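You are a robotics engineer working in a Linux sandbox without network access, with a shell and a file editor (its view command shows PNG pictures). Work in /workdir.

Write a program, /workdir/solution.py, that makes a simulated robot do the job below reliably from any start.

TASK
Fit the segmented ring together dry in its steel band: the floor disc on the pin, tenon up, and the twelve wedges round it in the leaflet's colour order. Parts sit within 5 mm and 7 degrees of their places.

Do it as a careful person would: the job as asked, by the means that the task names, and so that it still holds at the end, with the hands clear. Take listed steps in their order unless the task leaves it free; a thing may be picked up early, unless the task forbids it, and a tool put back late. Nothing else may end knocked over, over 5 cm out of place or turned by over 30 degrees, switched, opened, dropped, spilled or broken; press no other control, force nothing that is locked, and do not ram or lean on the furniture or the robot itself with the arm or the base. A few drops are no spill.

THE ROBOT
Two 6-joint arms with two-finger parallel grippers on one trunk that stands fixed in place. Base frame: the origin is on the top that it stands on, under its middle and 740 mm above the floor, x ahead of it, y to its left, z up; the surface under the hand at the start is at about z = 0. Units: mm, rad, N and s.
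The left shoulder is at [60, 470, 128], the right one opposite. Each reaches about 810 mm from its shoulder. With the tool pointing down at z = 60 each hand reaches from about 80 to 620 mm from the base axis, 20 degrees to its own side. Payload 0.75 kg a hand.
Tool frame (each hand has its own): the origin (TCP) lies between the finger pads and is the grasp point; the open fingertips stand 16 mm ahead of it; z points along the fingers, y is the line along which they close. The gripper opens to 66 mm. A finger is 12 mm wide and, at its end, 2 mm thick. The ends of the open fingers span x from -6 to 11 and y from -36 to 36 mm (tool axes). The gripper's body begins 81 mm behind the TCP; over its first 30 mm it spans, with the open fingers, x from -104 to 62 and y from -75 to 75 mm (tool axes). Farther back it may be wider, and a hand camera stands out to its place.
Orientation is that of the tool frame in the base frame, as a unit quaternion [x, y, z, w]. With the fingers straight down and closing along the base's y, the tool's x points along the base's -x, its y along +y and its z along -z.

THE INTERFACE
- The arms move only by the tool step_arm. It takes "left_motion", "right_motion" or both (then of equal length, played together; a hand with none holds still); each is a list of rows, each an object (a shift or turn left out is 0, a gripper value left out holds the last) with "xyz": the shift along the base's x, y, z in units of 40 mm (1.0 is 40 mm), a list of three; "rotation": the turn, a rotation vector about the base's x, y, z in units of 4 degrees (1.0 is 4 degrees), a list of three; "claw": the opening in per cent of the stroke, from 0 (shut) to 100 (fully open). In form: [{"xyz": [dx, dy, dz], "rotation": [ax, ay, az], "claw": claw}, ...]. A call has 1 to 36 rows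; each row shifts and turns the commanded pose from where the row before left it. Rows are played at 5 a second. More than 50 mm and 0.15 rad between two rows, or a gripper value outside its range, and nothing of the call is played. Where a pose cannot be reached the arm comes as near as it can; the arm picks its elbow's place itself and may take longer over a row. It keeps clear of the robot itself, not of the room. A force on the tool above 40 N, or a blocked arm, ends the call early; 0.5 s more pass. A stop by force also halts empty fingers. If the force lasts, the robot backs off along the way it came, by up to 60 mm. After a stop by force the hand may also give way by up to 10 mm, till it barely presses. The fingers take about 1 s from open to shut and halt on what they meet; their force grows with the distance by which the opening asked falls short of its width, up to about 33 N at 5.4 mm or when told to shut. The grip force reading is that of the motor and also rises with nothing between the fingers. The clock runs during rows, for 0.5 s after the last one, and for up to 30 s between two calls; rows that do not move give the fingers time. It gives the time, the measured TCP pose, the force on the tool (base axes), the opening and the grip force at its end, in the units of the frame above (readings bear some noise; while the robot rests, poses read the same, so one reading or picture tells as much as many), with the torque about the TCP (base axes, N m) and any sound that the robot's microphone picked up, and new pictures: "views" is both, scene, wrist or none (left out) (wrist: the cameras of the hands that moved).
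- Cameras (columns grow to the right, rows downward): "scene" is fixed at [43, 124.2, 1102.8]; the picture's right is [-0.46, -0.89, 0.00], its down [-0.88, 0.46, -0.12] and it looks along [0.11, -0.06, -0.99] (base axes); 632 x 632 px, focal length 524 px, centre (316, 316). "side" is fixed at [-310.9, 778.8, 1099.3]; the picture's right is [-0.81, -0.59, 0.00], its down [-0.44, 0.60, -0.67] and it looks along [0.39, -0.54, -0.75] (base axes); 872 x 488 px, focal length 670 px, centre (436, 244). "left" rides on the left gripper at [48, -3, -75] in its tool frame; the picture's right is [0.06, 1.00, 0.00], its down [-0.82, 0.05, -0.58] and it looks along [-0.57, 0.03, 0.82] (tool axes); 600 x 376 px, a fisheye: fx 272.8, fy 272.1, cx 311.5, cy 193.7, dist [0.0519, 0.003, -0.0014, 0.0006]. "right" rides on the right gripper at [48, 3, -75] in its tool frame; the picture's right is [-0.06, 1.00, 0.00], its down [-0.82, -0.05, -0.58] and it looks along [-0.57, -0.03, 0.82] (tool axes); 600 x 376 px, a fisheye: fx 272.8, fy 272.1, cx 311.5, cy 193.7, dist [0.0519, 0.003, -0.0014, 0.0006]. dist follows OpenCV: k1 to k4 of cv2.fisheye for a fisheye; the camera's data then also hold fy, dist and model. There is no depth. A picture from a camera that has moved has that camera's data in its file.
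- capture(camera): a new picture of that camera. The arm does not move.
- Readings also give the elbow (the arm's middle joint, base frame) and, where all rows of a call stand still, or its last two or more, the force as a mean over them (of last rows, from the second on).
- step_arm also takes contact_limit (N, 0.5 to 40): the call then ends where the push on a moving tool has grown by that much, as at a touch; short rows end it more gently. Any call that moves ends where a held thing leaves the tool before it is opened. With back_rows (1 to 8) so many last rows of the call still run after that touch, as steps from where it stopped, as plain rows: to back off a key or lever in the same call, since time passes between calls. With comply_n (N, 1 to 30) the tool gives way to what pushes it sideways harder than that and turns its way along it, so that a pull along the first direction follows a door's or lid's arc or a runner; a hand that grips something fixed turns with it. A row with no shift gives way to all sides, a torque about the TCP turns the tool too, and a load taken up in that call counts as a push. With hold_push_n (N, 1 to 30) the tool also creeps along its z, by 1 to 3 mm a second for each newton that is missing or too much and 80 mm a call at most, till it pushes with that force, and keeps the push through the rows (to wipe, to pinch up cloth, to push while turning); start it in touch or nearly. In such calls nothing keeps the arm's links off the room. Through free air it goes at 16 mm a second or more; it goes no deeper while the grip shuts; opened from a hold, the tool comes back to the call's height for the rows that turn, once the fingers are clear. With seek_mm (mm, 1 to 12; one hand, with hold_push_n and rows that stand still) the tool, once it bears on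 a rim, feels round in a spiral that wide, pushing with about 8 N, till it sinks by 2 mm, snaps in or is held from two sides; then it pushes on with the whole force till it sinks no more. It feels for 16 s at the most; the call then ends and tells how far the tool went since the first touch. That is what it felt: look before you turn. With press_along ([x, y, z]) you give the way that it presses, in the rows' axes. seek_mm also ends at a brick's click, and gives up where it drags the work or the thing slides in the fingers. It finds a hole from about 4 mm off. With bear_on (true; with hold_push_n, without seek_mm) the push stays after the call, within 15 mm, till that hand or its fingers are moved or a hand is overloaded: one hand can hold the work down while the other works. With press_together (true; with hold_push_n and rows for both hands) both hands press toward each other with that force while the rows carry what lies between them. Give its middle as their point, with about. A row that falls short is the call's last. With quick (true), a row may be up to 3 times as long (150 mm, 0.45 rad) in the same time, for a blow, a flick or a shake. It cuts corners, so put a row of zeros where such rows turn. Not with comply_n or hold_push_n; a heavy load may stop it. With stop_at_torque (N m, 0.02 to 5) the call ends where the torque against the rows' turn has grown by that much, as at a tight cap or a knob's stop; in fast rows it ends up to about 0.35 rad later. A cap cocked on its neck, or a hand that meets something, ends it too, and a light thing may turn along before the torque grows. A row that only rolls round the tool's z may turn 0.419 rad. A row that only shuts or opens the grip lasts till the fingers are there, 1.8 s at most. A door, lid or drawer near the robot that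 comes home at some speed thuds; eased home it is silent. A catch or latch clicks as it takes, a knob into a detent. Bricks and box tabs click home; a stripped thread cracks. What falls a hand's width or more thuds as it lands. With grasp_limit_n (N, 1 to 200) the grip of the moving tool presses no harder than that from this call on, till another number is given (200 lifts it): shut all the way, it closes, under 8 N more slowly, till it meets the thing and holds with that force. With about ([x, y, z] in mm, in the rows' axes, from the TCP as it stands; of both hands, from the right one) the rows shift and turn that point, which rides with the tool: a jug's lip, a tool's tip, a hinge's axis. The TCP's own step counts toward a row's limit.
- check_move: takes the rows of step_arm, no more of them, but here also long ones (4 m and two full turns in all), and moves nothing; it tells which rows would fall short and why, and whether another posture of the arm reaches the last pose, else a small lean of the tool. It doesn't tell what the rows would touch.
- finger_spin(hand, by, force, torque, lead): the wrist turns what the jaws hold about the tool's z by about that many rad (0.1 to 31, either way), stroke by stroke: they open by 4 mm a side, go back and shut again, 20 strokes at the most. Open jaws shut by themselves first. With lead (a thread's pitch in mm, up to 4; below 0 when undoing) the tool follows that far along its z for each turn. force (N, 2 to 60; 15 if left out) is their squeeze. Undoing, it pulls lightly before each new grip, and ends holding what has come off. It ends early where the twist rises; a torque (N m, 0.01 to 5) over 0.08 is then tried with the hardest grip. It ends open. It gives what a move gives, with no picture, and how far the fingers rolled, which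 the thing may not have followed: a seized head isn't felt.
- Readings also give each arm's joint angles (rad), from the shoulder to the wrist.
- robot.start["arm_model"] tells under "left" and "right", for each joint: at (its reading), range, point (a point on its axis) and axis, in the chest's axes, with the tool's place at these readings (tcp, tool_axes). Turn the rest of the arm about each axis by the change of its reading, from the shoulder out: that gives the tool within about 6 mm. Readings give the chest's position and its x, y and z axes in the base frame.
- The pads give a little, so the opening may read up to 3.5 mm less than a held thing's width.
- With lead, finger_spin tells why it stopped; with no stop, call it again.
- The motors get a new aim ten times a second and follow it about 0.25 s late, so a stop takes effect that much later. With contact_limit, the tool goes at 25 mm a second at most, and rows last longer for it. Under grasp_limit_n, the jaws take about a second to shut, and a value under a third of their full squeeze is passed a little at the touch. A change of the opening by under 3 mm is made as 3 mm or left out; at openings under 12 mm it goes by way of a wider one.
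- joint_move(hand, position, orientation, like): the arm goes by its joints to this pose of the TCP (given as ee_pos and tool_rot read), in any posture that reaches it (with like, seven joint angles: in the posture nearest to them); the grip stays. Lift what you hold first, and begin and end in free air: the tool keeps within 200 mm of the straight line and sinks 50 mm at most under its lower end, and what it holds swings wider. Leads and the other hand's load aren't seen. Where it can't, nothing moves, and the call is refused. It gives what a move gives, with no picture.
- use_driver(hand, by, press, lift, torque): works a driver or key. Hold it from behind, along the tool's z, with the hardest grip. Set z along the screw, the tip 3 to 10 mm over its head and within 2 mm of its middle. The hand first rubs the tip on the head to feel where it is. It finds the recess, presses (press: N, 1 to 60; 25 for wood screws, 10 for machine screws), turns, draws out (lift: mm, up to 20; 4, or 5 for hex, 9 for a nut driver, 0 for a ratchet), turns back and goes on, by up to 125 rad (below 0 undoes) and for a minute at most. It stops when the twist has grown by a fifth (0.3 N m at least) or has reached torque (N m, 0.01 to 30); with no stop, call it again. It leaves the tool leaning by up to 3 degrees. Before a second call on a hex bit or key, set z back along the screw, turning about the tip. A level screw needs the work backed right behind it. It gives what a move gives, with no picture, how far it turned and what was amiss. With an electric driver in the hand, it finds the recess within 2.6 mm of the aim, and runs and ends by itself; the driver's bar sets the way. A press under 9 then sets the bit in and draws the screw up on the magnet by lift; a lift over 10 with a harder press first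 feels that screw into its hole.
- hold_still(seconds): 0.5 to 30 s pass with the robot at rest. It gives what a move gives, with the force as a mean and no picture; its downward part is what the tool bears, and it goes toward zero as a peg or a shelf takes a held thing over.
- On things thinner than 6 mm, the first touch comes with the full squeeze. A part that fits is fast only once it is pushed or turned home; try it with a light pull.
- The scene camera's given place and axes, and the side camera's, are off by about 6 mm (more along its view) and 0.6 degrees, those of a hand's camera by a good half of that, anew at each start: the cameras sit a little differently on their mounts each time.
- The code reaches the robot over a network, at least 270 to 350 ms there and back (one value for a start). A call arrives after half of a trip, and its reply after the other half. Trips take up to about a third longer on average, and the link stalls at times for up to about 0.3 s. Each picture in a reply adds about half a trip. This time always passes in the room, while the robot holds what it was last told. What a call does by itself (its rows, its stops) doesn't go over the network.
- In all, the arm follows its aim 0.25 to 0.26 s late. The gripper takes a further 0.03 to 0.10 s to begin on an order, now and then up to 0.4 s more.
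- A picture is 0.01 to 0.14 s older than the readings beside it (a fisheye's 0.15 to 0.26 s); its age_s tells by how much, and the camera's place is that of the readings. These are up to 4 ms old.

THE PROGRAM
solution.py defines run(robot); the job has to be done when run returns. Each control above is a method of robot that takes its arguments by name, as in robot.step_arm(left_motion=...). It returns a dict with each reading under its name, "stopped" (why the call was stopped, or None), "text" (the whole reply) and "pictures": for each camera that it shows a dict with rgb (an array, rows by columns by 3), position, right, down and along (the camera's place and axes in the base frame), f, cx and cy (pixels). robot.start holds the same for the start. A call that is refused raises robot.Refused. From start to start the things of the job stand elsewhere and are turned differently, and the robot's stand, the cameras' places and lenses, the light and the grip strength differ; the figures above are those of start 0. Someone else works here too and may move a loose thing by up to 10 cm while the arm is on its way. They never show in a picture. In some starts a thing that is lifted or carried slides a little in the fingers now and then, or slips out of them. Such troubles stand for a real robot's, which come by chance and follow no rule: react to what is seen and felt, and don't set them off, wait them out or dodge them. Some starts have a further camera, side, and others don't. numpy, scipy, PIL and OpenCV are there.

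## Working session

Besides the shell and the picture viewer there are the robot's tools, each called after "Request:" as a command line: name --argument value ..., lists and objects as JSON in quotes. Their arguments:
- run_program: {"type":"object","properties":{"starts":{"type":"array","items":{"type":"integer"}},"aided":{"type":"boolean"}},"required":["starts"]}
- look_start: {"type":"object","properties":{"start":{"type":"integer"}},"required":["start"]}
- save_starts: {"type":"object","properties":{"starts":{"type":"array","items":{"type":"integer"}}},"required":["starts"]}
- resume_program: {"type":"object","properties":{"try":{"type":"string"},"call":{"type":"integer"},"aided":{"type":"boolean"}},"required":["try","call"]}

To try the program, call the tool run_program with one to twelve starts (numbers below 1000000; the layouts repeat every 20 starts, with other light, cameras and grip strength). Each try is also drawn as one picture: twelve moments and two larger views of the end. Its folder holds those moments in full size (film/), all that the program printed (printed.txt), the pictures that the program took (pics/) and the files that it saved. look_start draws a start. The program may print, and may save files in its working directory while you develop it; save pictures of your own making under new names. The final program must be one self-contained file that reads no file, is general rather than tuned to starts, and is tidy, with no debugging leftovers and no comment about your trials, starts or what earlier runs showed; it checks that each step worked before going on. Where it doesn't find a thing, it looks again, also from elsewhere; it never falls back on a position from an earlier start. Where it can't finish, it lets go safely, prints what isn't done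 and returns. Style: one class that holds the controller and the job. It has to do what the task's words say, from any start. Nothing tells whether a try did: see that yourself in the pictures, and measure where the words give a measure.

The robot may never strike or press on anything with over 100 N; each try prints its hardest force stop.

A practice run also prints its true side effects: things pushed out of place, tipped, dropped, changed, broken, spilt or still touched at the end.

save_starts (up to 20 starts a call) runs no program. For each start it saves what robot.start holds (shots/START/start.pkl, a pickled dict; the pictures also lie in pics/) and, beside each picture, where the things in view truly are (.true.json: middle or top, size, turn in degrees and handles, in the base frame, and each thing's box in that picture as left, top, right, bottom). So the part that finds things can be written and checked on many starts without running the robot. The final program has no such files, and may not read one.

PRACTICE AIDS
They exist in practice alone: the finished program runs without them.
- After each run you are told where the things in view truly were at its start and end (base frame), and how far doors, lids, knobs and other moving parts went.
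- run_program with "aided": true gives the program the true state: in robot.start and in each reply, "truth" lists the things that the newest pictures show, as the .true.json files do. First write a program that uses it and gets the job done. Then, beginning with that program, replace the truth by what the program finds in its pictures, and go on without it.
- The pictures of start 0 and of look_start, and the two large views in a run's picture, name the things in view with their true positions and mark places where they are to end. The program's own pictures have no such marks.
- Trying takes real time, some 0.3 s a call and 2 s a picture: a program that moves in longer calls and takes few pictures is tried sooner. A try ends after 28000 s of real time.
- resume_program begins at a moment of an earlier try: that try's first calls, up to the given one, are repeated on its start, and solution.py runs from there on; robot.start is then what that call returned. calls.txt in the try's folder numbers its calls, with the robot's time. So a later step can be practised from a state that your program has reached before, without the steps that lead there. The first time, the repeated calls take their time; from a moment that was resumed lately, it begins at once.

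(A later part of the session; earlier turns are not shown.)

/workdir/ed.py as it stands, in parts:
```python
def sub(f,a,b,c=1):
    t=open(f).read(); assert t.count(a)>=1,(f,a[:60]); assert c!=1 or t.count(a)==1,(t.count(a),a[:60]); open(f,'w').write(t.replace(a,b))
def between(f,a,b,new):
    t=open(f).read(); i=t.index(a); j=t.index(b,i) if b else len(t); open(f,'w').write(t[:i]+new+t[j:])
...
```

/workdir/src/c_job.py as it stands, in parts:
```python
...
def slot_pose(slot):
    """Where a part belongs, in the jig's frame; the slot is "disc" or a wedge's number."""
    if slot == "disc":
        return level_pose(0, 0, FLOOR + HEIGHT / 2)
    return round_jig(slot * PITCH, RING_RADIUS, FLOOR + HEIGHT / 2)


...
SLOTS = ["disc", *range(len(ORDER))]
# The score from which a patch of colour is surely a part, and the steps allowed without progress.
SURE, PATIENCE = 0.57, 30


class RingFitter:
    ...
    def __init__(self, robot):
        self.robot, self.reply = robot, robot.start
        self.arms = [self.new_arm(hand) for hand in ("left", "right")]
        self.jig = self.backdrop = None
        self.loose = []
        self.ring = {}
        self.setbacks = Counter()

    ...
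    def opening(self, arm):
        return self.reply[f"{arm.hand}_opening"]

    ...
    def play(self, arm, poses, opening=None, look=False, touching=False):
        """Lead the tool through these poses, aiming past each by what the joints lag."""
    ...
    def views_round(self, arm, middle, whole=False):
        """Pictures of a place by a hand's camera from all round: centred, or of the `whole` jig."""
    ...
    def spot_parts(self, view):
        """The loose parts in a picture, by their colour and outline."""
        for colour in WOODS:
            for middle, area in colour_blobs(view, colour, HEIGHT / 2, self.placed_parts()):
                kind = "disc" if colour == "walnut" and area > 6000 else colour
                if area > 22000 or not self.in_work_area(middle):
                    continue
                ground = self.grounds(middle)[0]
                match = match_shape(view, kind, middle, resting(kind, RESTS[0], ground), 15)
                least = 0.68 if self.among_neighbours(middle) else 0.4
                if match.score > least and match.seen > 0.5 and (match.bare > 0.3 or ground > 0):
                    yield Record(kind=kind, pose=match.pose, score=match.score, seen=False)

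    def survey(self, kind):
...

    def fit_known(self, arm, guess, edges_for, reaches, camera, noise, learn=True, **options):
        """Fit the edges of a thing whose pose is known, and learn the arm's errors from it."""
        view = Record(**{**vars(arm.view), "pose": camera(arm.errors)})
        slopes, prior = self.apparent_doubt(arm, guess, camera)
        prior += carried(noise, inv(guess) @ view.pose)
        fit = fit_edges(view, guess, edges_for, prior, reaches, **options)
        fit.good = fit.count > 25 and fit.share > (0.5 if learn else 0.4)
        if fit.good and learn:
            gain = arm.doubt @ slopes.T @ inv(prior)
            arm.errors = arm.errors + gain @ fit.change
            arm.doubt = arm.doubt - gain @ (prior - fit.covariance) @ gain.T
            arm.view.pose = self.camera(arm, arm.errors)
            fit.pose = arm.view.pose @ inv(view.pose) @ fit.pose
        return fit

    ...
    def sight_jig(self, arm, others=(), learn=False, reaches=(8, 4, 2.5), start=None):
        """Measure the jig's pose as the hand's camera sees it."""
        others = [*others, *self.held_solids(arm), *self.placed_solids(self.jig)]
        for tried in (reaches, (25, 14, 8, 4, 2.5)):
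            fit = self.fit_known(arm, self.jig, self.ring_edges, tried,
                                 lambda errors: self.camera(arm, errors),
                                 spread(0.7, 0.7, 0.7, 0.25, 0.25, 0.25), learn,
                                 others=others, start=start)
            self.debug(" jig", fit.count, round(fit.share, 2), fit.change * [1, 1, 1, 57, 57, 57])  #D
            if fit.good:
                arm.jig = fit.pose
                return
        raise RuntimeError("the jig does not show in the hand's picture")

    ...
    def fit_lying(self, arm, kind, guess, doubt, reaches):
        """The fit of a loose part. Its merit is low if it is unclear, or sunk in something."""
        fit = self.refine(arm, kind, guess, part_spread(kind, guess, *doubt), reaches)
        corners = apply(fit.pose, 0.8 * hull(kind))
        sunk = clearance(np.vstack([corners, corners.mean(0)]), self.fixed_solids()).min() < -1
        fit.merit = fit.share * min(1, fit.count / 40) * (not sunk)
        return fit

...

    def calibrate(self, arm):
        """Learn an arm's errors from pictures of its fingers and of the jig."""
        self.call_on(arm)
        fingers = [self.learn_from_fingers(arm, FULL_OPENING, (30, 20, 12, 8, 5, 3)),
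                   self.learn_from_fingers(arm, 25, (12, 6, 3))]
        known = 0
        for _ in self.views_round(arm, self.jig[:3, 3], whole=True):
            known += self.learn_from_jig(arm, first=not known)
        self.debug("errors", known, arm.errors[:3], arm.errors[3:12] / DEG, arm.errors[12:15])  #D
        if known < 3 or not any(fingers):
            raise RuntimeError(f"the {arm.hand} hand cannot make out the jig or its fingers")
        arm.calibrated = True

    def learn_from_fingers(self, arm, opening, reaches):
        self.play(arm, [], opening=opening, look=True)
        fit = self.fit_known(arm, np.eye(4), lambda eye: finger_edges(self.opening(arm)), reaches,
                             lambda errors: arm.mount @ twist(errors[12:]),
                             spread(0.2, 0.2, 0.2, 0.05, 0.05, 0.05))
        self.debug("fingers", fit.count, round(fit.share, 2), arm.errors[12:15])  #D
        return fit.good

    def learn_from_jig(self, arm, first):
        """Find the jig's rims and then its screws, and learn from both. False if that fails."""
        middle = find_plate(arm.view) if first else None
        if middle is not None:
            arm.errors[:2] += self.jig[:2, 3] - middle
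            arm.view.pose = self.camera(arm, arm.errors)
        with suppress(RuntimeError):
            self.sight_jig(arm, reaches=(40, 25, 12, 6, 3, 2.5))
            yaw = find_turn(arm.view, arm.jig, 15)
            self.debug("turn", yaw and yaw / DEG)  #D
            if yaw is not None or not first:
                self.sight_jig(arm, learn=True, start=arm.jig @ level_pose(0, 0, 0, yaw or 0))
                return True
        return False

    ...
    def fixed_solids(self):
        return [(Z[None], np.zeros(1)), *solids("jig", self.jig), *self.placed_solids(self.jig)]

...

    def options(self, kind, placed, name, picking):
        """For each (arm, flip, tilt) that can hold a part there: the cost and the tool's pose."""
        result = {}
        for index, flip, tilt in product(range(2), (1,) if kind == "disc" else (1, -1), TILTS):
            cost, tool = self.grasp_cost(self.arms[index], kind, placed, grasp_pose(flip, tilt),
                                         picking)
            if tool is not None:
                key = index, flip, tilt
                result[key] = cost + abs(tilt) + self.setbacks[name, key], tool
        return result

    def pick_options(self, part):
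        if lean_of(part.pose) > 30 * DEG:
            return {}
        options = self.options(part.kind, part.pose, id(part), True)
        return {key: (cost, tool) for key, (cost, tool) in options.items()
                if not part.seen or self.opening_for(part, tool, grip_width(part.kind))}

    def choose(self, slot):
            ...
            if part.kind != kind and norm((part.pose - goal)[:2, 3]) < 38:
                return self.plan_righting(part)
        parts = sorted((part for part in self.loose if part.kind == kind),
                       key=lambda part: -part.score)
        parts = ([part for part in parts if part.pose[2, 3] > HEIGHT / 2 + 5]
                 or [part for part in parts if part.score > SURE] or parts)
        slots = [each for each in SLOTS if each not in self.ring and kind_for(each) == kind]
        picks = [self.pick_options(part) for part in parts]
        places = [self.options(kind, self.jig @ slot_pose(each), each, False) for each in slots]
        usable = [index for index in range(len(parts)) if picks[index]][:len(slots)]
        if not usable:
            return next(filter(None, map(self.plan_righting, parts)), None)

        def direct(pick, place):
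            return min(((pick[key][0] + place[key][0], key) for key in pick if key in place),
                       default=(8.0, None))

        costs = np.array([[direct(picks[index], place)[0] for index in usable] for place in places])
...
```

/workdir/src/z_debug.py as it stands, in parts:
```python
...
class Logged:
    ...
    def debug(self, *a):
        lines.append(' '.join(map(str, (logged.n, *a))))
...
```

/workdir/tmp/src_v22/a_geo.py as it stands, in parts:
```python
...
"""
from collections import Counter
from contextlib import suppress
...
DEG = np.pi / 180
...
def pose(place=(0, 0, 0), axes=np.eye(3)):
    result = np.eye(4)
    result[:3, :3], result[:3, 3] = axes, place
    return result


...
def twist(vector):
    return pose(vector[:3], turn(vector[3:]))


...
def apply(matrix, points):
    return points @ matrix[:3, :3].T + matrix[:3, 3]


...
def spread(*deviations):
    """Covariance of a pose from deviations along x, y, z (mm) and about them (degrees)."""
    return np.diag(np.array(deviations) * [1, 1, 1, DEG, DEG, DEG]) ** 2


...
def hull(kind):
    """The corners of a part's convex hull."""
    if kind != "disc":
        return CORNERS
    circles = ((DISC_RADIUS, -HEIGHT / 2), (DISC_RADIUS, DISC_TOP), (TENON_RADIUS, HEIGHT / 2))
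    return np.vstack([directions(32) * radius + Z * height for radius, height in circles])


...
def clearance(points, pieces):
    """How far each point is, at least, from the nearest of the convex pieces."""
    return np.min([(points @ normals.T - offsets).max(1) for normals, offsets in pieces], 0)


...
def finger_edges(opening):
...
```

```bash
cd /workdir && cp -r src tmp/src_v23 && cat > tmp/e.py <<'E'
from ed import *
sub(J,'''    def fit_known(self, arm, guess, edges_for, reaches, camera, noise, learn=True, **options):
        """Fit the edges of a thing whose pose is known, and learn the arm's errors from it."""
''','''    def fit_known(self, arm, guess, edges_for, reaches, camera, noise, least, learn, **options):
        """Fit the edges of a thing whose pose is known, and learn the arm's errors from it."""
''')
sub(J,"fit.share > (0.5 if learn else 0.4)","fit.share > least")
sub(J,'''                                 spread(0.7, 0.7, 0.7, 0.25, 0.25, 0.25), learn,
                                 others=others, start=start)''','''                                 spread(0.7, 0.7, 0.7, 0.25, 0.25, 0.25), 0.5 if learn else 0.4,
                                 learn, others=others, start=start)''')
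between(J,"    def calibrate(self, arm):","    def learn_from_jig(",'''    def calibrate(self, arm):
        """Learn an arm's errors from pictures of the jig and of its fingers."""
        known, fingers = 0, False
        for _ in self.views_round(arm, self.jig[:3, 3], whole=True):
            known += self.learn_from_jig(arm, first=not known)
            if not fingers and self.learn_from_fingers(arm, (30, 20, 12, 8, 5, 3)):
                fingers = True
                self.play(arm, [], opening=25, look=True)
                self.learn_from_fingers(arm, (12, 6, 3))
        self.debug("errors", known, arm.errors[:3], arm.errors[3:12] / DEG, arm.errors[12:15])  #D
        if known < 3 or not fingers:
            raise RuntimeError(f"the {arm.hand} hand cannot make out the jig or its fingers")
        arm.calibrated = True

    def learn_from_fingers(self, arm, reaches):
        """Learn the camera's place from the fingers. False if they do not stand out clearly."""
        fit = self.fit_known(arm, np.eye(4), lambda eye: finger_edges(self.opening(arm)), reaches,
                             lambda errors: arm.mount @ twist(errors[12:]),
                             spread(0.2, 0.2, 0.2, 0.05, 0.05, 0.05), 0.8, learn=True)
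        self.debug("fingers", fit.count, round(fit.share, 2), arm.errors[12:15])  #D
        return fit.good

''')
sub(J,'''        corners = apply(fit.pose, 0.8 * hull(kind))
        sunk = clearance(np.vstack([corners, corners.mean(0)]), self.fixed_solids()).min() < -1
''','''        core = apply(fit.pose, np.vstack([0.8 * hull(kind), np.zeros(3)]))
        sunk = core[:, 2].min() < -5 or clearance(core, self.fixed_solids()[1:]).min() < -1
''')
sub(J,'''            if tool is not None:
                key = index, flip, tilt
                result[key] = cost + abs(tilt) + self.setbacks[name, key], tool
''','''            key = index, flip, tilt
            if tool is not None and self.tries[name, key] < TRIES:
                result[key] = cost + abs(tilt) + 0.2 * self.tries[name, key], tool
''')
s=open(J).read()
print([l for l in s.splitlines() if 'setbacks' in l])
E
PYTHONPATH=. python3 tmp/e.py; cat ed.py; grep -n "def hull" -A22 src/a_geo.py; grep -n "def solids" -A25 src/a_geo.py
```

```text
['        self.setbacks = Counter()', '            cost = self.grasp_strain(arm, pick, True, 0.85) + self.setbacks[id(part), key]', '            self.loose, self.setbacks = [], Counter()', '        self.setbacks[id(plan.part), plan.key] += 0.2', '                self.setbacks[slot, plan.key] += 0.2']
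def sub(f,a,b,c=1):
    t=open(f).read(); assert t.count(a)>=1,(f,a[:60]); assert c!=1 or t.count(a)==1,(t.count(a),a[:60]); open(f,'w').write(t.replace(a,b))
def between(f,a,b,new):
    t=open(f).read(); i=t.index(a); j=t.index(b,i) if b else len(t); open(f,'w').write(t[:i]+new+t[j:])
G,V,J='src/a_geo.py','src/b_vis.py','src/c_job.py'
250:def hull(kind):
251-    """The corners of a part's convex hull."""
252-    if kind != "disc":
253-        return CORNERS
254-    circles = ((DISC_RADIUS, -HEIGHT / 2), (DISC_RADIUS, DISC_TOP), (TENON_RADIUS, HEIGHT / 2))
255-    return np.vstack([directions(32) * radius + Z * height for radius, height in circles])
256-
257-
258-def resting(kind, axes, ground):
259-    """The pose, over the origin, in which a part that is turned so touches the ground."""
260-    return pose(Z * (ground - (hull(kind) @ axes[2]).min()), axes)
261-
262-
263-def postures(kind, grounds):
264-    """The ways in which a part may come to lie: on any face, level or propped up."""
265-    rests, lean = (RESTS[:1], 12 * DEG) if kind == "disc" else (RESTS, 24 * DEG)
266-    for rest, tip, ground in product(rests, [0 * Z, *directions(8) * lean], grounds):
267-        yield resting(kind, turn(tip) @ rest, ground)
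268-
269-
270-def drum(radius, bottom, top):
271-    return np.vstack([directions(24), -Z, Z]), np.r_[np.full(24, radius), -bottom, top]
272-
274:def solids(kind, placed):
275-    """The convex pieces of a part, each as the normals and offsets of its faces."""
276-    pieces = [(NORMALS, OFFSETS)]
277-    if kind == "disc":
278-        pieces = [drum(DISC_RADIUS, -HEIGHT / 2, DISC_TOP), drum(TENON_RADIUS, 0, HEIGHT / 2)]
279-    elif kind == "jig":
280-        pieces = [drum(PLATE_RADIUS, 0, FLOOR)]
281-    return [(normals @ placed[:3, :3].T, offsets + normals @ placed[:3, :3].T @ placed[:3, 3])
282-            for normals, offsets in pieces]
283-
284-
285-def clearance(points, pieces):
286-    """How far each point is, at least, from the nearest of the convex pieces."""
287-    return np.min([(points @ normals.T - offsets).max(1) for normals, offsets in pieces], 0)
288-
289-
290-def hidden(eye, points, pieces, margin=0.0):
291-    """Which points lie behind one of the convex pieces, as seen from the eye."""
292-    result = np.zeros(len(points), bool)
293-    for normals, offsets in pieces:
294-        rate = (points - eye) @ normals.T
295-        share = (offsets + margin - normals @ eye) / np.where(np.abs(rate) < 1e-9, 1e-9, rate)
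296-        enter = np.where(rate < 0, share, 0).max(1)
297-        result |= (enter < np.where(rate >= 0, share, 9).min(1)) & (enter < 0.98)
298-    return result
299-
```

```bash
cd /workdir && cat > tmp/e.py <<'E'
from ed import *
sub(J,'''            if tool is not None and self.tries[name, key] < TRIES:
                result[key] = cost + abs(tilt) + 0.2 * self.tries[name, key], tool
''','''            if tool is not None and tries[key] < TRIES:
                result[key] = cost + abs(tilt) + tries[key] / 5, tool
''')
sub(J,'''    def options(self, kind, placed, name, picking):
        """For each (arm, flip, tilt) that can hold a part there: the cost and the tool's pose."""
''','''    def options(self, kind, placed, tries, picking):
        """For each (arm, flip, tilt) that can hold a part there: the cost and the tool's pose.

        `tries` counts how often each of them has been tried already.
        """
''')
sub(J,"self.options(part.kind, part.pose, id(part), True)","self.options(part.kind, part.pose, part.tries, True)")
sub(J,'''        places = [self.options(kind, self.jig @ slot_pose(each), each, False) for each in slots]
''','''        places = [self.options(kind, self.jig @ slot_pose(each), self.tries[each], False)
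                  for each in slots]
''')
sub(J,"        self.setbacks = Counter()\n","        self.tries = defaultdict(Counter)\n")
sub(J,"self.setbacks[id(part), key]","part.tries[key] / 5")
sub(J,"self.loose, self.setbacks = [], Counter()","self.loose, self.tries = [], defaultdict(Counter)")
sub(J,"self.setbacks[id(plan.part), plan.key] += 0.2","plan.part.tries[plan.key] += 1")
sub(J,"self.setbacks[slot, plan.key] += 0.2","self.tries[slot][plan.key] += 1")
sub(J,'''                    yield Record(kind=kind, pose=match.pose, score=match.score, seen=False)
''','''                    yield Record(kind=kind, pose=match.pose, score=match.score, seen=False,
                                 tries=Counter())
''')
sub(J,'''# The score from which a patch of colour is surely a part, and the steps allowed without progress.
SURE, PATIENCE = 0.57, 30
''','''SURE = 0.57  # The score from which a patch of colour is surely a part.
TRIES = 3  # How often one grasp is tried on one part or slot.
PATIENCE = 30  # The steps in a row that may pass without adding to the ring.
''')
sub(G,"from collections import Counter","from collections import Counter, defaultdict")
E
PYTHONPATH=. python3 tmp/e.py; python3 build.py drop; cat src/z_debug.py; cat build.py; grep -n "setbacks" *.py | head
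```

```text
1850 lines


DROP = 0.0


class Logged:
    def __init__(self, robot):
        self.robot, self.start, self.Refused, self.log, self.n = robot, robot.start, robot.Refused, [], 0
        self.rng = np.random.default_rng(int(abs(robot.start['left_ee_pos'][0] * 10 + robot.start['right_ee_pos'][1] * 1000)))
        self.part, self.due, self.drops, self.job = None, None, 0, None
    def real(self, name, **kw):
        r = getattr(self.robot, name)(**kw)
        self.n += 1
        self.log.append((name, kw, {k: ({c: {a: b for a, b in p.items() if a != 'rgb'} for c, p in v.items()} if k == 'pictures' else v) for k, v in r.items()}))
        return r
    def step_arm(self, **kw):
        key = [k for k in kw if k.endswith('_motion')][0]
        arm = [a for a in self.job.arms if a.hand == key[:-7]][0]
        caller = [f.name for f in __import__('traceback').extract_stack()]
        if DROP and arm.held is not None and 'insert' in caller and 'travel' in caller and self.drops < 4 and self.rng.random() < (0.8 if arm.held.kind == "disc" and self.drops < 2 else DROP) and len(kw[key]) > 8:
            self.drops += 1
            n = len(kw[key]); cut = min(30, int(self.rng.uniform(2, n - 2)))
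            rows = [dict(r) for r in kw[key][:cut + 2]]
            rows[cut - 1]['claw'] = 100
            self.real('step_arm', **{key: rows + [{}] * 3})
            r = dict(self.real('step_arm', **{key: [{'xyz': [0, 0, 0.3]}] * 2 + [{'claw': 0}] + [{}] * 5}))
            r['stopped'] = 'test drop'
            return r
        return self.real('step_arm', **kw)
    def __getattr__(self, name):
        return lambda **kw: self.real(name, **kw)


def run(robot):
    import pickle, traceback, time, copy
    np.set_printoptions(precision=1, suppress=True, linewidth=200, legacy='1.25')
    logged = Logged(robot)
    lines, states = [], {}
    def debug(self, *a):
        lines.append(' '.join(map(str, (logged.n, *a))))
    RingFitter.debug = debug
    look_for = RingFitter.look_for
    def logged_look_for(self, arm, part):
        states[logged.n] = copy.deepcopy((arm.hand, arm.view.pose, arm.jig, self.jig, vars(self.backdrop), [vars(p) for p in self.loose], {k: vars(p) for k, p in self.ring.items()}, vars(part), [p is part for p in self.loose]))
        return look_for(self, arm, part)
    RingFitter.look_for = logged_look_for
    misfit, inspect, tests = RingFitter.misfit, RingFitter.inspect, Record(n=0, slot=None)
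    def test_inspect(self):
        inspect(self)
        tests.n += 1
        tests.slot = int(logged.rng.integers(12)) if DROP and tests.n == 1 else None
        if DROP and tests.n == 2 and len(self.ring) == 13:
            self.loosen(int(logged.rng.integers(12)))
    RingFitter.inspect = test_inspect
    RingFitter.misfit = lambda self, slot: 1.0 if slot == tests.slot else misfit(self, slot)
    job = logged.job = RingFitter(logged)
    try:
        job.run()
    except Exception:
        lines.append(traceback.format_exc()); print(traceback.format_exc()[-600:])
    print('placed', len(job.ring), 'drops', logged.drops, 'cpu', round(time.process_time()))
    open('debug.txt', 'w').write('\n'.join(lines) + '\n')
    pickle.dump(({k: v for k, v in robot.start.items()}, logged.log, states), open('log.pkl', 'wb'))
import sys
text=''.join(open(f'src/{n}.py').read() for n in ('a_geo','b_vis','c_job'))
if 'final' in sys.argv:
    text=''.join(l for l in text.splitlines(True) if not l.rstrip().endswith('#D'))+'\n\ndef run(robot):\n    RingFitter(robot).run()\n'
else:
    text+=open('src/z_debug.py').read()
    if 'drop' in sys.argv: text=text.replace('DROP = 0.0','DROP = 0.2').replace('print(f"Setback: {trouble}")','"test drop" in str(trouble) or print(f"Setback: {trouble}")')
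open('solution.py','w').write(text); compile(text,'solution.py','exec'); print(len(text.splitlines()),'lines')
```

Request:
run_program --starts '[61,75,76,77,78,79,80,81,82,83,84,85]'

```text
start 61: the program ran to its end; ended at 950 s after 372 calls; force stops 0; side effects: none; picture: runs/024_start61/film.png
truly, at the start (base frame, mm): walnut floor disc middle [549.0, 133.0, 12.0], turned 60.0 degrees; maple wedge middle [323.0, -351.0, 12.0], turned -162.0 degrees; padauk wedge middle [235.0, -461.0, 12.0], turned 143.0 degrees; walnut wedge middle [181.0, -112.0, 12.0], turned -7.0 degrees; maple wedge middle [458.0, -410.0, 12.0], turned -111.0 degrees; padauk wedge middle [462.0, -317.0, 12.0], turned -98.0 degrees; walnut wedge middle [167.0, -213.0, 12.0], turned 96.0 degrees; maple wedge middle [357.0, -458.0, 12.0], turned 114.0 degrees; maple wedge middle [427.0, -488.0, 12.0], turned 47.0 degrees; walnut wedge middle [281.0, 198.0, 12.0], turned 122.0 degrees; maple wedge middle [359.0, 45.0, 12.0], turned -162.0 degrees; maple wedge middle [220.0, 124.0, 12.0], turned 165.0 degrees; padauk wedge middle [487.0, -32.0, 12.0], turned -173.0 degrees; small plywood quarter middle [291.0, 350.0, 6.0], turned -90.0 degrees; small plywood quarter middle [396.0, 350.0, 6.0], turned -90.0 degrees; leaflet middle [641.0, -235.0, 133.0], turned -87.0 degrees
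truly, at the end (base frame, mm): walnut floor disc middle [358.0, -180.0, 30.0], turned -162.0 degrees; maple wedge middle [317.0, -108.0, 30.0], turned 30.0 degrees; padauk wedge middle [287.0, -220.0, 30.0], turned 119.0 degrees; walnut wedge middle [357.0, -262.0, 30.0], turned 180.0 degrees; maple wedge middle [398.0, -251.0, 30.0], turned -150.0 degrees; padauk wedge middle [358.0, -98.0, 30.0], turned 0.0 degrees; walnut wedge middle [429.0, -138.0, 30.0], turned -60.0 degrees; maple wedge middle [316.0, -251.0, 30.0], turned 149.0 degrees; maple wedge middle [277.0, -179.0, 30.0], turned 90.0 degrees; walnut wedge middle [287.0, -138.0, 30.0], turned 60.0 degrees; maple wedge middle [440.0, -180.0, 30.0], turned -90.0 degrees; maple wedge middle [399.0, -108.0, 30.0], turned -30.0 degrees; padauk wedge middle [429.0, -221.0, 30.0], turned -120.0 degrees; small plywood quarter middle [291.0, 350.0, 6.0], turned -90.0 degrees; small plywood quarter middle [396.0, 350.0, 6.0], turned -90.0 degrees; small plywood quarter middle [501.0, 340.0, 6.0], turned -90.0 degrees
The ring is fitted.
placed 13 drops 4 cpu 71

start 75: the program ran to its end; ended at 775 s after 308 calls; force stops 0; side effects: none; picture: runs/024_start75/film.png
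truly, at the start (base frame, mm): walnut floor disc middle [485.0, 236.0, 12.0], turned 171.0 degrees; maple wedge middle [341.0, -204.0, 12.0], turned -82.0 degrees; padauk wedge middle [229.0, -207.0, 12.0], turned -13.0 degrees; walnut wedge middle [153.0, -20.0, 12.0], turned -114.0 degrees; maple wedge middle [364.0, -275.0, 12.0], turned 80.0 degrees; padauk wedge middle [493.0, -179.0, 12.0], turned -116.0 degrees; walnut wedge middle [482.0, -278.0, 12.0], turned -116.0 degrees; maple wedge middle [508.0, -373.0, 12.0], turned 137.0 degrees; maple wedge middle [224.0, -399.0, 12.0], turned -91.0 degrees; walnut wedge middle [267.0, 287.0, 12.0], turned -40.0 degrees; maple wedge middle [215.0, 216.0, 12.0], turned 157.0 degrees; maple wedge middle [360.0, 164.0, 12.0], turned -170.0 degrees; padauk wedge middle [493.0, 88.0, 12.0], turned -177.0 degrees; leaflet middle [643.0, -90.0, 133.0], turned -90.0 degrees; small plywood quarter middle [291.0, 500.0, 6.0], turned -90.0 degrees; small plywood quarter middle [396.0, 500.0, 6.0], turned -90.0 degrees
truly, at the end (base frame, mm): walnut floor disc middle [358.0, -30.0, 30.0], turned 106.0 degrees; maple wedge middle [441.0, -29.0, 30.0], turned -89.0 degrees; padauk wedge middle [430.0, -69.0, 30.0], turned -120.0 degrees; walnut wedge middle [429.0, 12.0, 30.0], turned -59.0 degrees; maple wedge middle [276.0, -29.0, 30.0], turned 89.0 degrees; padauk wedge middle [286.0, -70.0, 30.0], turned 119.0 degrees; walnut wedge middle [357.0, -111.0, 30.0], turned 180.0 degrees; maple wedge middle [316.0, -99.0, 30.0], turned 149.0 degrees; maple wedge middle [400.0, -100.0, 30.0], turned -150.0 degrees; walnut wedge middle [287.0, 12.0, 30.0], turned 59.0 degrees; maple wedge middle [399.0, 42.0, 30.0], turned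 -30.0 degrees; maple wedge middle [317.0, 41.0, 30.0], turned 30.0 degrees; padauk wedge middle [358.0, 52.0, 30.0], turned 0.0 degrees; small plywood quarter middle [291.0, 500.0, 6.0], turned -90.0 degrees; small plywood quarter middle [396.0, 500.0, 6.0], turned -90.0 degrees; small plywood quarter middle [501.0, 490.0, 6.0], turned -90.0 degrees
The ring is fitted.
placed 13 drops 3 cpu 43

start 76: the program ran to its end; ended at 850 s after 330 calls; force stops 0; side effects: none; picture: runs/024_start76/film.png
truly, at the start (base frame, mm): walnut floor disc middle [429.0, 365.0, 12.0], turned -88.0 degrees; maple wedge middle [439.0, -317.0, 12.0], turned -108.0 degrees; padauk wedge middle [119.0, -288.0, 12.0], turned 36.0 degrees; walnut wedge middle [117.0, -186.0, 12.0], turned 101.0 degrees; maple wedge middle [66.0, -78.0, 12.0], turned -55.0 degrees; padauk wedge middle [401.0, -88.0, 12.0], turned -101.0 degrees; walnut wedge middle [220.0, -323.0, 12.0], turned 85.0 degrees; maple wedge middle [372.0, -221.0, 12.0], turned 59.0 degrees; maple wedge middle [227.0, -160.0, 12.0], turned -49.0 degrees; walnut wedge middle [330.0, 240.0, 12.0], turned -13.0 degrees; maple wedge middle [105.0, 135.0, 12.0], turned -168.0 degrees; maple wedge middle [405.0, -11.0, 12.0], turned -90.0 degrees; padauk wedge middle [254.0, 272.0, 12.0], turned -103.0 degrees; leaflet middle [536.0, -1.0, 133.0], turned -90.0 degrees; small plywood quarter middle [296.0, 550.0, 6.0], turned -90.0 degrees; small plywood quarter middle [191.0, 550.0, 6.0], turned -90.0 degrees
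truly, at the end (base frame, mm): walnut floor disc middle [258.0, 20.0, 30.0], turned 58.0 degrees; maple wedge middle [176.0, 19.0, 30.0], turned 90.0 degrees; padauk wedge middle [187.0, -22.0, 30.0], turned 120.0 degrees; walnut wedge middle [258.0, -63.0, 30.0], turned -180.0 degrees; maple wedge middle [339.0, 20.0, 30.0], turned -90.0 degrees; padauk wedge middle [329.0, -21.0, 30.0], turned -120.0 degrees; walnut wedge middle [187.0, 62.0, 30.0], turned 60.0 degrees; maple wedge middle [299.0, -52.0, 30.0], turned -150.0 degrees; maple wedge middle [217.0, -51.0, 30.0], turned 150.0 degrees; walnut wedge middle [329.0, 61.0, 30.0], turned -60.0 degrees; maple wedge middle [218.0, 92.0, 30.0], turned 30.0 degrees; maple wedge middle [299.0, 91.0, 30.0], turned -30.0 degrees; padauk wedge middle [259.0, 103.0, 30.0], turned 0.0 degrees; small plywood quarter middle [296.0, 550.0, 6.0], turned -90.0 degrees; small plywood quarter middle [401.0, 540.0, 6.0], turned -90.0 degrees; small plywood quarter middle [191.0, 550.0, 6.0], turned -90.0 degrees
The ring is fitted.
placed 13 drops 4 cpu 60

start 77: the program ran to its end; ended at 845 s after 326 calls; force stops 0; side effects: none; picture: runs/024_start77/film.png
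truly, at the start (base frame, mm): walnut floor disc middle [432.0, 357.0, 12.0], turned 90.0 degrees; maple wedge middle [323.0, -354.0, 12.0], turned 142.0 degrees; padauk wedge middle [193.0, -133.0, 12.0], turned 28.0 degrees; walnut wedge middle [296.0, -168.0, 12.0], turned 99.0 degrees; maple wedge middle [352.0, -164.0, 12.0], turned 105.0 degrees; padauk wedge middle [418.0, -334.0, 12.0], turned -94.0 degrees; walnut wedge middle [234.0, -261.0, 12.0], turned 68.0 degrees; maple wedge middle [474.0, -216.0, 12.0], turned 89.0 degrees; maple wedge middle [303.0, -273.0, 12.0], turned 72.0 degrees; walnut wedge middle [304.0, 160.0, 12.0], turned -118.0 degrees; maple wedge middle [499.0, 243.0, 12.0], turned 164.0 degrees; maple wedge middle [139.0, 214.0, 12.0], turned -174.0 degrees; padauk wedge middle [497.0, 96.0, 12.0], turned 167.0 degrees; leaflet middle [646.0, -70.0, 133.0], turned -90.0 degrees
truly, at the end (base frame, mm): walnut floor disc middle [358.0, 20.0, 30.0], turned 49.0 degrees; maple wedge middle [398.0, -52.0, 30.0], turned -150.0 degrees; padauk wedge middle [430.0, -21.0, 30.0], turned -120.0 degrees; walnut wedge middle [287.0, 62.0, 30.0], turned 59.0 degrees; maple wedge middle [276.0, 21.0, 30.0], turned 89.0 degrees; padauk wedge middle [286.0, -20.0, 30.0], turned 119.0 degrees; walnut wedge middle [357.0, -63.0, 30.0], turned 180.0 degrees; maple wedge middle [440.0, 20.0, 30.0], turned -90.0 degrees; maple wedge middle [316.0, -51.0, 30.0], turned 150.0 degrees; walnut wedge middle [430.0, 61.0, 30.0], turned -60.0 degrees; maple wedge middle [317.0, 92.0, 30.0], turned 30.0 degrees; maple wedge middle [399.0, 92.0, 30.0], turned -29.0 degrees; padauk wedge middle [358.0, 103.0, 30.0], turned 1.0 degrees; small plywood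 quarter middle [291.0, 550.0, 6.0], turned -90.0 degrees; small plywood quarter middle [396.0, 550.0, 6.0], turned -90.0 degrees; small plywood quarter middle [501.0, 540.0, 6.0], turned -90.0 degrees
The ring is fitted.
placed 13 drops 4 cpu 44

start 78: the program ran to its end; ended at 870 s after 328 calls; force stops 0; side effects: none; picture: runs/024_start78/film.png
truly, at the start (base frame, mm): walnut floor disc middle [364.0, 340.0, 12.0], turned 61.0 degrees; maple wedge middle [170.0, -133.0, 12.0], turned 30.0 degrees; padauk wedge middle [266.0, -192.0, 12.0], turned -84.0 degrees; walnut wedge middle [205.0, -60.0, 12.0], turned -168.0 degrees; maple wedge middle [200.0, -265.0, 12.0], turned 74.0 degrees; padauk wedge middle [352.0, -175.0, 12.0], turned 94.0 degrees; walnut wedge middle [261.0, -125.0, 12.0], turned 177.0 degrees; maple wedge middle [419.0, -226.0, 12.0], turned 84.0 degrees; maple wedge middle [410.0, -114.0, 12.0], turned -73.0 degrees; walnut wedge middle [158.0, 348.0, 12.0], turned 68.0 degrees; maple wedge middle [490.0, 195.0, 12.0], turned 42.0 degrees; maple wedge middle [439.0, -14.0, 12.0], turned -108.0 degrees; padauk wedge middle [220.0, 239.0, 12.0], turned -146.0 degrees; leaflet middle [593.0, -66.0, 133.0], turned -91.0 degrees; small plywood quarter middle [241.0, 600.0, 6.0], turned -90.0 degrees; small plywood quarter middle [346.0, 600.0, 6.0], turned -90.0 degrees
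truly, at the end (base frame, mm): walnut floor disc middle [308.0, 70.0, 30.0], turned -141.0 degrees; maple wedge middle [225.0, 71.0, 30.0], turned 90.0 degrees; padauk wedge middle [379.0, 28.0, 30.0], turned -120.0 degrees; walnut wedge middle [238.0, 112.0, 30.0], turned 60.0 degrees; maple wedge middle [348.0, -1.0, 30.0], turned -150.0 degrees; padauk wedge middle [236.0, 30.0, 30.0], turned 120.0 degrees; walnut wedge middle [307.0, -12.0, 30.0], turned 180.0 degrees; maple wedge middle [390.0, 69.0, 30.0], turned -90.0 degrees; maple wedge middle [267.0, 0.0, 30.0], turned 150.0 degrees; walnut wedge middle [380.0, 111.0, 30.0], turned -60.0 degrees; maple wedge middle [268.0, 141.0, 30.0], turned 30.0 degrees; maple wedge middle [350.0, 141.0, 30.0], turned -30.0 degrees; padauk wedge middle [309.0, 152.0, 30.0], turned 0.0 degrees; small plywood quarter middle [346.0, 600.0, 6.0], turned -90.0 degrees; small plywood quarter middle [241.0, 600.0, 6.0], turned -90.0 degrees; small plywood quarter middle [451.0, 590.0, 6.0], turned -90.0 degrees
The ring is fitted.
placed 13 drops 4 cpu 58

start 79: the program ran to its end; ended at 944 s after 376 calls; force stops 0; side effects: none; picture: runs/024_start79/film.png
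truly, at the start (base frame, mm): walnut floor disc middle [456.0, 397.0, 12.0], turned 24.0 degrees; maple wedge middle [507.0, -24.0, 12.0], turned -10.0 degrees; padauk wedge middle [437.0, -114.0, 12.0], turned -107.0 degrees; walnut wedge middle [594.0, -309.0, 12.0], turned 62.0 degrees; maple wedge middle [463.0, -190.0, 12.0], turned -119.0 degrees; padauk wedge middle [307.0, -105.0, 12.0], turned -6.0 degrees; walnut wedge middle [162.0, 16.0, 12.0], turned -94.0 degrees; maple wedge middle [351.0, -267.0, 12.0], turned 176.0 degrees; maple wedge middle [497.0, -319.0, 12.0], turned 176.0 degrees; walnut wedge middle [150.0, 196.0, 12.0], turned -127.0 degrees; maple wedge middle [287.0, 264.0, 12.0], turned -95.0 degrees; maple wedge middle [177.0, 373.0, 12.0], turned 29.0 degrees; padauk wedge middle [133.0, 116.0, 12.0], turned 62.0 degrees; leaflet middle [652.0, 17.0, 133.0], turned -90.0 degrees
truly, at the end (base frame, mm): walnut floor disc middle [358.0, 70.0, 30.0], turned -7.0 degrees; maple wedge middle [316.0, 0.0, 30.0], turned -30.0 degrees; padauk wedge middle [286.0, 30.0, 30.0], turned 120.0 degrees; walnut wedge middle [356.0, -12.0, 30.0], turned 180.0 degrees; maple wedge middle [398.0, 142.0, 30.0], turned -29.0 degrees; padauk wedge middle [429.0, 30.0, 30.0], turned -120.0 degrees; walnut wedge middle [428.0, 112.0, 30.0], turned 121.0 degrees; maple wedge middle [317.0, 142.0, 30.0], turned 30.0 degrees; maple wedge middle [276.0, 71.0, 30.0], turned 90.0 degrees; walnut wedge middle [287.0, 112.0, 30.0], turned 60.0 degrees; maple wedge middle [441.0, 70.0, 30.0], turned -90.0 degrees; maple wedge middle [399.0, -2.0, 30.0], turned -150.0 degrees; padauk wedge middle [357.0, 153.0, 30.0], turned 0.0 degrees; small plywood quarter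 middle [291.0, 600.0, 6.0], turned -90.0 degrees; small plywood quarter middle [396.0, 600.0, 6.0], turned -90.0 degrees; t-nut board middle [338.0, -665.0, 9.0], turned -90.0 degrees
The ring is fitted.
placed 13 drops 4 cpu 54

start 80: the program ran to its end; ended at 833 s after 335 calls; force stops 0; side effects: none; picture: runs/024_start80/film.png
truly, at the start (base frame, mm): walnut floor disc middle [416.0, 352.0, 12.0], turned -89.0 degrees; maple wedge middle [389.0, -200.0, 12.0], turned -177.0 degrees; padauk wedge middle [127.0, -208.0, 12.0], turned 32.0 degrees; walnut wedge middle [213.0, -225.0, 12.0], turned -1.0 degrees; maple wedge middle [486.0, -274.0, 12.0], turned -16.0 degrees; padauk wedge middle [314.0, -109.0, 12.0], turned -25.0 degrees; walnut wedge middle [238.0, -335.0, 12.0], turned -12.0 degrees; maple wedge middle [431.0, -54.0, 12.0], turned -178.0 degrees; maple wedge middle [298.0, -212.0, 12.0], turned -112.0 degrees; walnut wedge middle [122.0, 307.0, 12.0], turned 111.0 degrees; maple wedge middle [67.0, 109.0, 12.0], turned 141.0 degrees; maple wedge middle [135.0, -30.0, 12.0], turned -99.0 degrees; padauk wedge middle [403.0, 183.0, 12.0], turned 57.0 degrees; leaflet middle [582.0, 22.0, 133.0], turned -93.0 degrees; small plywood quarter middle [346.0, 600.0, 6.0], turned -90.0 degrees; small plywood quarter middle [451.0, 590.0, 6.0], turned -90.0 degrees
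truly, at the end (base frame, mm): walnut floor disc middle [308.0, 70.0, 30.0], turned -12.0 degrees; maple wedge middle [349.0, -2.0, 30.0], turned -150.0 degrees; padauk wedge middle [236.0, 30.0, 30.0], turned 120.0 degrees; walnut wedge middle [237.0, 112.0, 30.0], turned 60.0 degrees; maple wedge middle [226.0, 71.0, 30.0], turned 90.0 degrees; padauk wedge middle [380.0, 29.0, 30.0], turned -120.0 degrees; walnut wedge middle [308.0, -12.0, 30.0], turned 180.0 degrees; maple wedge middle [391.0, 70.0, 30.0], turned -90.0 degrees; maple wedge middle [267.0, 1.0, 30.0], turned 150.0 degrees; walnut wedge middle [379.0, 111.0, 30.0], turned -60.0 degrees; maple wedge middle [268.0, 141.0, 30.0], turned 30.0 degrees; maple wedge middle [350.0, 142.0, 30.0], turned -30.0 degrees; padauk wedge middle [309.0, 152.0, 30.0], turned 0.0 degrees; small plywood quarter middle [241.0, 600.0, 6.0], turned -90.0 degrees; small plywood quarter middle [346.0, 600.0, 6.0], turned -90.0 degrees; t-nut board middle [288.0, -665.0, 9.0], turned -90.0 degrees
The ring is fitted.
placed 13 drops 4 cpu 43

start 81: the program ran to its end; ended at 932 s after 371 calls; force stops 0; side effects: none; picture: runs/024_start81/film.png
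truly, at the start (base frame, mm): walnut floor disc middle [549.0, 133.0, 12.0], turned 60.0 degrees; maple wedge middle [323.0, -351.0, 12.0], turned -162.0 degrees; padauk wedge middle [235.0, -461.0, 12.0], turned 143.0 degrees; walnut wedge middle [181.0, -112.0, 12.0], turned -7.0 degrees; maple wedge middle [458.0, -410.0, 12.0], turned -111.0 degrees; padauk wedge middle [462.0, -317.0, 12.0], turned -98.0 degrees; walnut wedge middle [167.0, -213.0, 12.0], turned 96.0 degrees; maple wedge middle [357.0, -458.0, 12.0], turned 114.0 degrees; maple wedge middle [427.0, -488.0, 12.0], turned 47.0 degrees; walnut wedge middle [281.0, 198.0, 12.0], turned 122.0 degrees; maple wedge middle [359.0, 45.0, 12.0], turned -162.0 degrees; maple wedge middle [220.0, 124.0, 12.0], turned 165.0 degrees; padauk wedge middle [487.0, -32.0, 12.0], turned -173.0 degrees; small plywood quarter middle [291.0, 350.0, 6.0], turned -90.0 degrees; small plywood quarter middle [396.0, 350.0, 6.0], turned -90.0 degrees; small plywood quarter middle [501.0, 340.0, 6.0], turned -90.0 degrees
truly, at the end (base frame, mm): walnut floor disc middle [358.0, -180.0, 30.0], turned -150.0 degrees; maple wedge middle [400.0, -251.0, 30.0], turned -150.0 degrees; padauk wedge middle [287.0, -220.0, 30.0], turned 120.0 degrees; walnut wedge middle [429.0, -138.0, 30.0], turned -59.0 degrees; maple wedge middle [317.0, -109.0, 30.0], turned 30.0 degrees; padauk wedge middle [358.0, -99.0, 30.0], turned 0.0 degrees; walnut wedge middle [287.0, -138.0, 30.0], turned 60.0 degrees; maple wedge middle [316.0, -251.0, 30.0], turned 150.0 degrees; maple wedge middle [276.0, -179.0, 30.0], turned 90.0 degrees; walnut wedge middle [357.0, -263.0, 30.0], turned 180.0 degrees; maple wedge middle [440.0,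 -179.0, 30.0], turned -89.0 degrees; maple wedge middle [399.0, -108.0, 30.0], turned -30.0 degrees; padauk wedge middle [430.0, -221.0, 30.0], turned -120.0 degrees; small plywood quarter middle [291.0, 350.0, 6.0], turned -90.0 degrees; small plywood quarter middle [396.0, 350.0, 6.0], turned -90.0 degrees; small plywood quarter middle [501.0, 340.0, 6.0], turned -90.0 degrees
The ring is fitted.
placed 13 drops 4 cpu 59

start 82: the program ran to its end; ended at 741 s after 295 calls; force stops 0; side effects: none; picture: runs/024_start82/film.png
truly, at the start (base frame, mm): walnut floor disc middle [514.0, 305.0, 12.0], turned -30.0 degrees; maple wedge middle [188.0, 93.0, 12.0], turned 103.0 degrees; padauk wedge middle [157.0, -292.0, 12.0], turned -40.0 degrees; walnut wedge middle [426.0, -145.0, 12.0], turned 35.0 degrees; maple wedge middle [494.0, -130.0, 12.0], turned 86.0 degrees; padauk wedge middle [479.0, -56.0, 12.0], turned 89.0 degrees; walnut wedge middle [401.0, -294.0, 12.0], turned 33.0 degrees; maple wedge middle [439.0, -219.0, 12.0], turned -23.0 degrees; maple wedge middle [526.0, -328.0, 12.0], turned 136.0 degrees; walnut wedge middle [264.0, 170.0, 12.0], turned 9.0 degrees; maple wedge middle [301.0, 249.0, 12.0], turned 78.0 degrees; maple wedge middle [188.0, -72.0, 12.0], turned 52.0 degrees; padauk wedge middle [252.0, 365.0, 12.0], turned -133.0 degrees; leaflet middle [643.0, -40.0, 133.0], turned -90.0 degrees; small plywood quarter middle [396.0, 550.0, 6.0], turned -90.0 degrees; small plywood quarter middle [291.0, 550.0, 6.0], turned -90.0 degrees
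truly, at the end (base frame, mm): walnut floor disc middle [358.0, 20.0, 30.0], turned 43.0 degrees; maple wedge middle [441.0, 21.0, 30.0], turned -90.0 degrees; padauk wedge middle [430.0, -20.0, 30.0], turned -120.0 degrees; walnut wedge middle [287.0, 62.0, 30.0], turned 60.0 degrees; maple wedge middle [398.0, -50.0, 30.0], turned -150.0 degrees; padauk wedge middle [286.0, -22.0, 30.0], turned 120.0 degrees; walnut wedge middle [357.0, -62.0, 30.0], turned -180.0 degrees; maple wedge middle [316.0, -51.0, 30.0], turned 150.0 degrees; maple wedge middle [277.0, 21.0, 30.0], turned 90.0 degrees; walnut wedge middle [430.0, 61.0, 30.0], turned -60.0 degrees; maple wedge middle [399.0, 91.0, 30.0], turned -30.0 degrees; maple wedge middle [318.0, 91.0, 30.0], turned 30.0 degrees; padauk wedge middle [359.0, 103.0, 30.0], turned 0.0 degrees; small plywood quarter middle [291.0, 550.0, 6.0], turned -90.0 degrees; small plywood quarter middle [396.0, 550.0, 6.0], turned -90.0 degrees; small plywood quarter middle [501.0, 540.0, 6.0], turned -90.0 degrees
The ring is fitted.
placed 13 drops 2 cpu 41

start 83: the program ran to its end; ended at 822 s after 313 calls; force stops 0; side effects: none; picture: runs/024_start83/film.png
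truly, at the start (base frame, mm): walnut floor disc middle [550.0, 354.0, 12.0], turned -108.0 degrees; maple wedge middle [106.0, 84.0, 12.0], turned 118.0 degrees; padauk wedge middle [331.0, -264.0, 12.0], turned -113.0 degrees; walnut wedge middle [442.0, -202.0, 12.0], turned -44.0 degrees; maple wedge middle [230.0, -72.0, 12.0], turned 15.0 degrees; padauk wedge middle [455.0, 53.0, 12.0], turned 83.0 degrees; walnut wedge middle [145.0, -129.0, 12.0], turned 41.0 degrees; maple wedge middle [418.0, -100.0, 12.0], turned 9.0 degrees; maple wedge middle [360.0, -196.0, 12.0], turned 18.0 degrees; walnut wedge middle [351.0, 242.0, 12.0], turned 0.0 degrees; maple wedge middle [239.0, 230.0, 12.0], turned -9.0 degrees; maple wedge middle [297.0, 422.0, 12.0], turned -7.0 degrees; padauk wedge middle [263.0, 303.0, 12.0], turned -158.0 degrees; leaflet middle [589.0, 5.0, 133.0], turned -89.0 degrees
truly, at the end (base frame, mm): walnut floor disc middle [308.0, 70.0, 30.0], turned 35.0 degrees; maple wedge middle [349.0, 142.0, 30.0], turned -30.0 degrees; padauk wedge middle [236.0, 29.0, 30.0], turned 120.0 degrees; walnut wedge middle [237.0, 112.0, 30.0], turned 60.0 degrees; maple wedge middle [268.0, 141.0, 30.0], turned 30.0 degrees; padauk wedge middle [308.0, 153.0, 30.0], turned 0.0 degrees; walnut wedge middle [307.0, -12.0, 30.0], turned 179.0 degrees; maple wedge middle [226.0, 70.0, 30.0], turned 90.0 degrees; maple wedge middle [266.0, -1.0, 30.0], turned 150.0 degrees; walnut wedge middle [379.0, 112.0, 30.0], turned -59.0 degrees; maple wedge middle [390.0, 71.0, 30.0], turned -89.0 degrees; maple wedge middle [348.0, -2.0, 30.0], turned -151.0 degrees; padauk wedge middle [377.0, 28.0, 30.0], turned -121.0 degrees; small plywood quarter middle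 [241.0, 600.0, 6.0], turned -90.0 degrees; small plywood quarter middle [346.0, 600.0, 6.0], turned -90.0 degrees; t-nut board middle [288.0, -665.0, 9.0], turned -90.0 degrees
The ring is fitted.
placed 13 drops 3 cpu 52

start 84: the program ran to its end; ended at 867 s after 324 calls; force stops 0; side effects: none; picture: runs/024_start84/film.png
truly, at the start (base frame, mm): walnut floor disc middle [510.0, 340.0, 12.0], turned -53.0 degrees; maple wedge middle [370.0, -233.0, 12.0], turned -18.0 degrees; padauk wedge middle [239.0, -186.0, 12.0], turned -56.0 degrees; walnut wedge middle [273.0, -108.0, 12.0], turned -108.0 degrees; maple wedge middle [448.0, -87.0, 12.0], turned -157.0 degrees; padauk wedge middle [507.0, 45.0, 12.0], turned 95.0 degrees; walnut wedge middle [346.0, -100.0, 12.0], turned -30.0 degrees; maple wedge middle [439.0, -320.0, 12.0], turned -94.0 degrees; maple wedge middle [273.0, -255.0, 12.0], turned -15.0 degrees; walnut wedge middle [97.0, 244.0, 12.0], turned -115.0 degrees; maple wedge middle [232.0, 236.0, 12.0], turned 9.0 degrees; maple wedge middle [163.0, 20.0, 12.0], turned 64.0 degrees; padauk wedge middle [308.0, 261.0, 12.0], turned -14.0 degrees; leaflet middle [651.0, 3.0, 133.0], turned -90.0 degrees
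truly, at the end (base frame, mm): walnut floor disc middle [358.0, 70.0, 30.0], turned 121.0 degrees; maple wedge middle [275.0, 70.0, 30.0], turned 90.0 degrees; padauk wedge middle [286.0, 29.0, 30.0], turned 120.0 degrees; walnut wedge middle [288.0, 110.0, 30.0], turned 60.0 degrees; maple wedge middle [439.0, 71.0, 30.0], turned -89.0 degrees; padauk wedge middle [358.0, 152.0, 30.0], turned 0.0 degrees; walnut wedge middle [357.0, -13.0, 30.0], turned 180.0 degrees; maple wedge middle [398.0, -2.0, 30.0], turned -151.0 degrees; maple wedge middle [317.0, 0.0, 30.0], turned 150.0 degrees; walnut wedge middle [429.0, 112.0, 30.0], turned -59.0 degrees; maple wedge middle [317.0, 142.0, 30.0], turned 30.0 degrees; maple wedge middle [399.0, 142.0, 30.0], turned 150.0 degrees; padauk wedge middle [429.0, 28.0, 30.0], turned -120.0 degrees; small plywood quarter middle [291.0, 600.0, 6.0], turned -90.0 degrees; small plywood quarter middle [396.0, 600.0, 6.0], turned -90.0 degrees; t-nut board middle [338.0, -665.0, 9.0], turned -90.0 degrees
The ring is fitted.
placed 13 drops 3 cpu 53

start 85: the program ran to its end; ended at 855 s after 339 calls; force stops 0; side effects: none; picture: runs/024_start85/film.png
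truly, at the start (base frame, mm): walnut floor disc middle [378.0, 338.0, 12.0], turned 167.0 degrees; maple wedge middle [154.0, 93.0, 12.0], turned -158.0 degrees; padauk wedge middle [277.0, -158.0, 12.0], turned 146.0 degrees; walnut wedge middle [425.0, -198.0, 12.0], turned 109.0 degrees; maple wedge middle [258.0, -310.0, 12.0], turned -27.0 degrees; padauk wedge middle [139.0, -281.0, 12.0], turned -136.0 degrees; walnut wedge middle [143.0, -26.0, 12.0], turned 62.0 degrees; maple wedge middle [458.0, -103.0, 12.0], turned 96.0 degrees; maple wedge middle [304.0, -228.0, 12.0], turned -3.0 degrees; walnut wedge middle [345.0, 185.0, 12.0], turned 46.0 degrees; maple wedge middle [178.0, 348.0, 12.0], turned 106.0 degrees; maple wedge middle [27.0, 107.0, 12.0], turned 157.0 degrees; padauk wedge middle [251.0, 326.0, 12.0], turned 44.0 degrees; leaflet middle [593.0, -40.0, 133.0], turned -90.0 degrees; small plywood quarter middle [346.0, 550.0, 6.0], turned -90.0 degrees; small plywood quarter middle [451.0, 540.0, 6.0], turned -90.0 degrees
truly, at the end (base frame, mm): walnut floor disc middle [308.0, 20.0, 30.0], turned 14.0 degrees; maple wedge middle [349.0, 92.0, 30.0], turned -30.0 degrees; padauk wedge middle [237.0, -20.0, 30.0], turned 120.0 degrees; walnut wedge middle [307.0, -62.0, 30.0], turned 180.0 degrees; maple wedge middle [225.0, 20.0, 30.0], turned 90.0 degrees; padauk wedge middle [379.0, -21.0, 30.0], turned -120.0 degrees; walnut wedge middle [378.0, 61.0, 30.0], turned -59.0 degrees; maple wedge middle [266.0, -51.0, 30.0], turned 150.0 degrees; maple wedge middle [267.0, 90.0, 30.0], turned 30.0 degrees; walnut wedge middle [236.0, 61.0, 30.0], turned 60.0 degrees; maple wedge middle [391.0, 20.0, 30.0], turned -89.0 degrees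; maple wedge middle [348.0, -51.0, 30.0], turned -150.0 degrees; padauk wedge middle [308.0, 101.0, 30.0], turned 0.0 degrees; small plywood quarter middle [241.0, 550.0, 6.0], turned -90.0 degrees; small plywood quarter middle [346.0, 550.0, 6.0], turned -90.0 degrees; small plywood quarter middle [451.0, 540.0, 6.0], turned -90.0 degrees
The ring is fitted.
placed 13 drops 3 cpu 55
```

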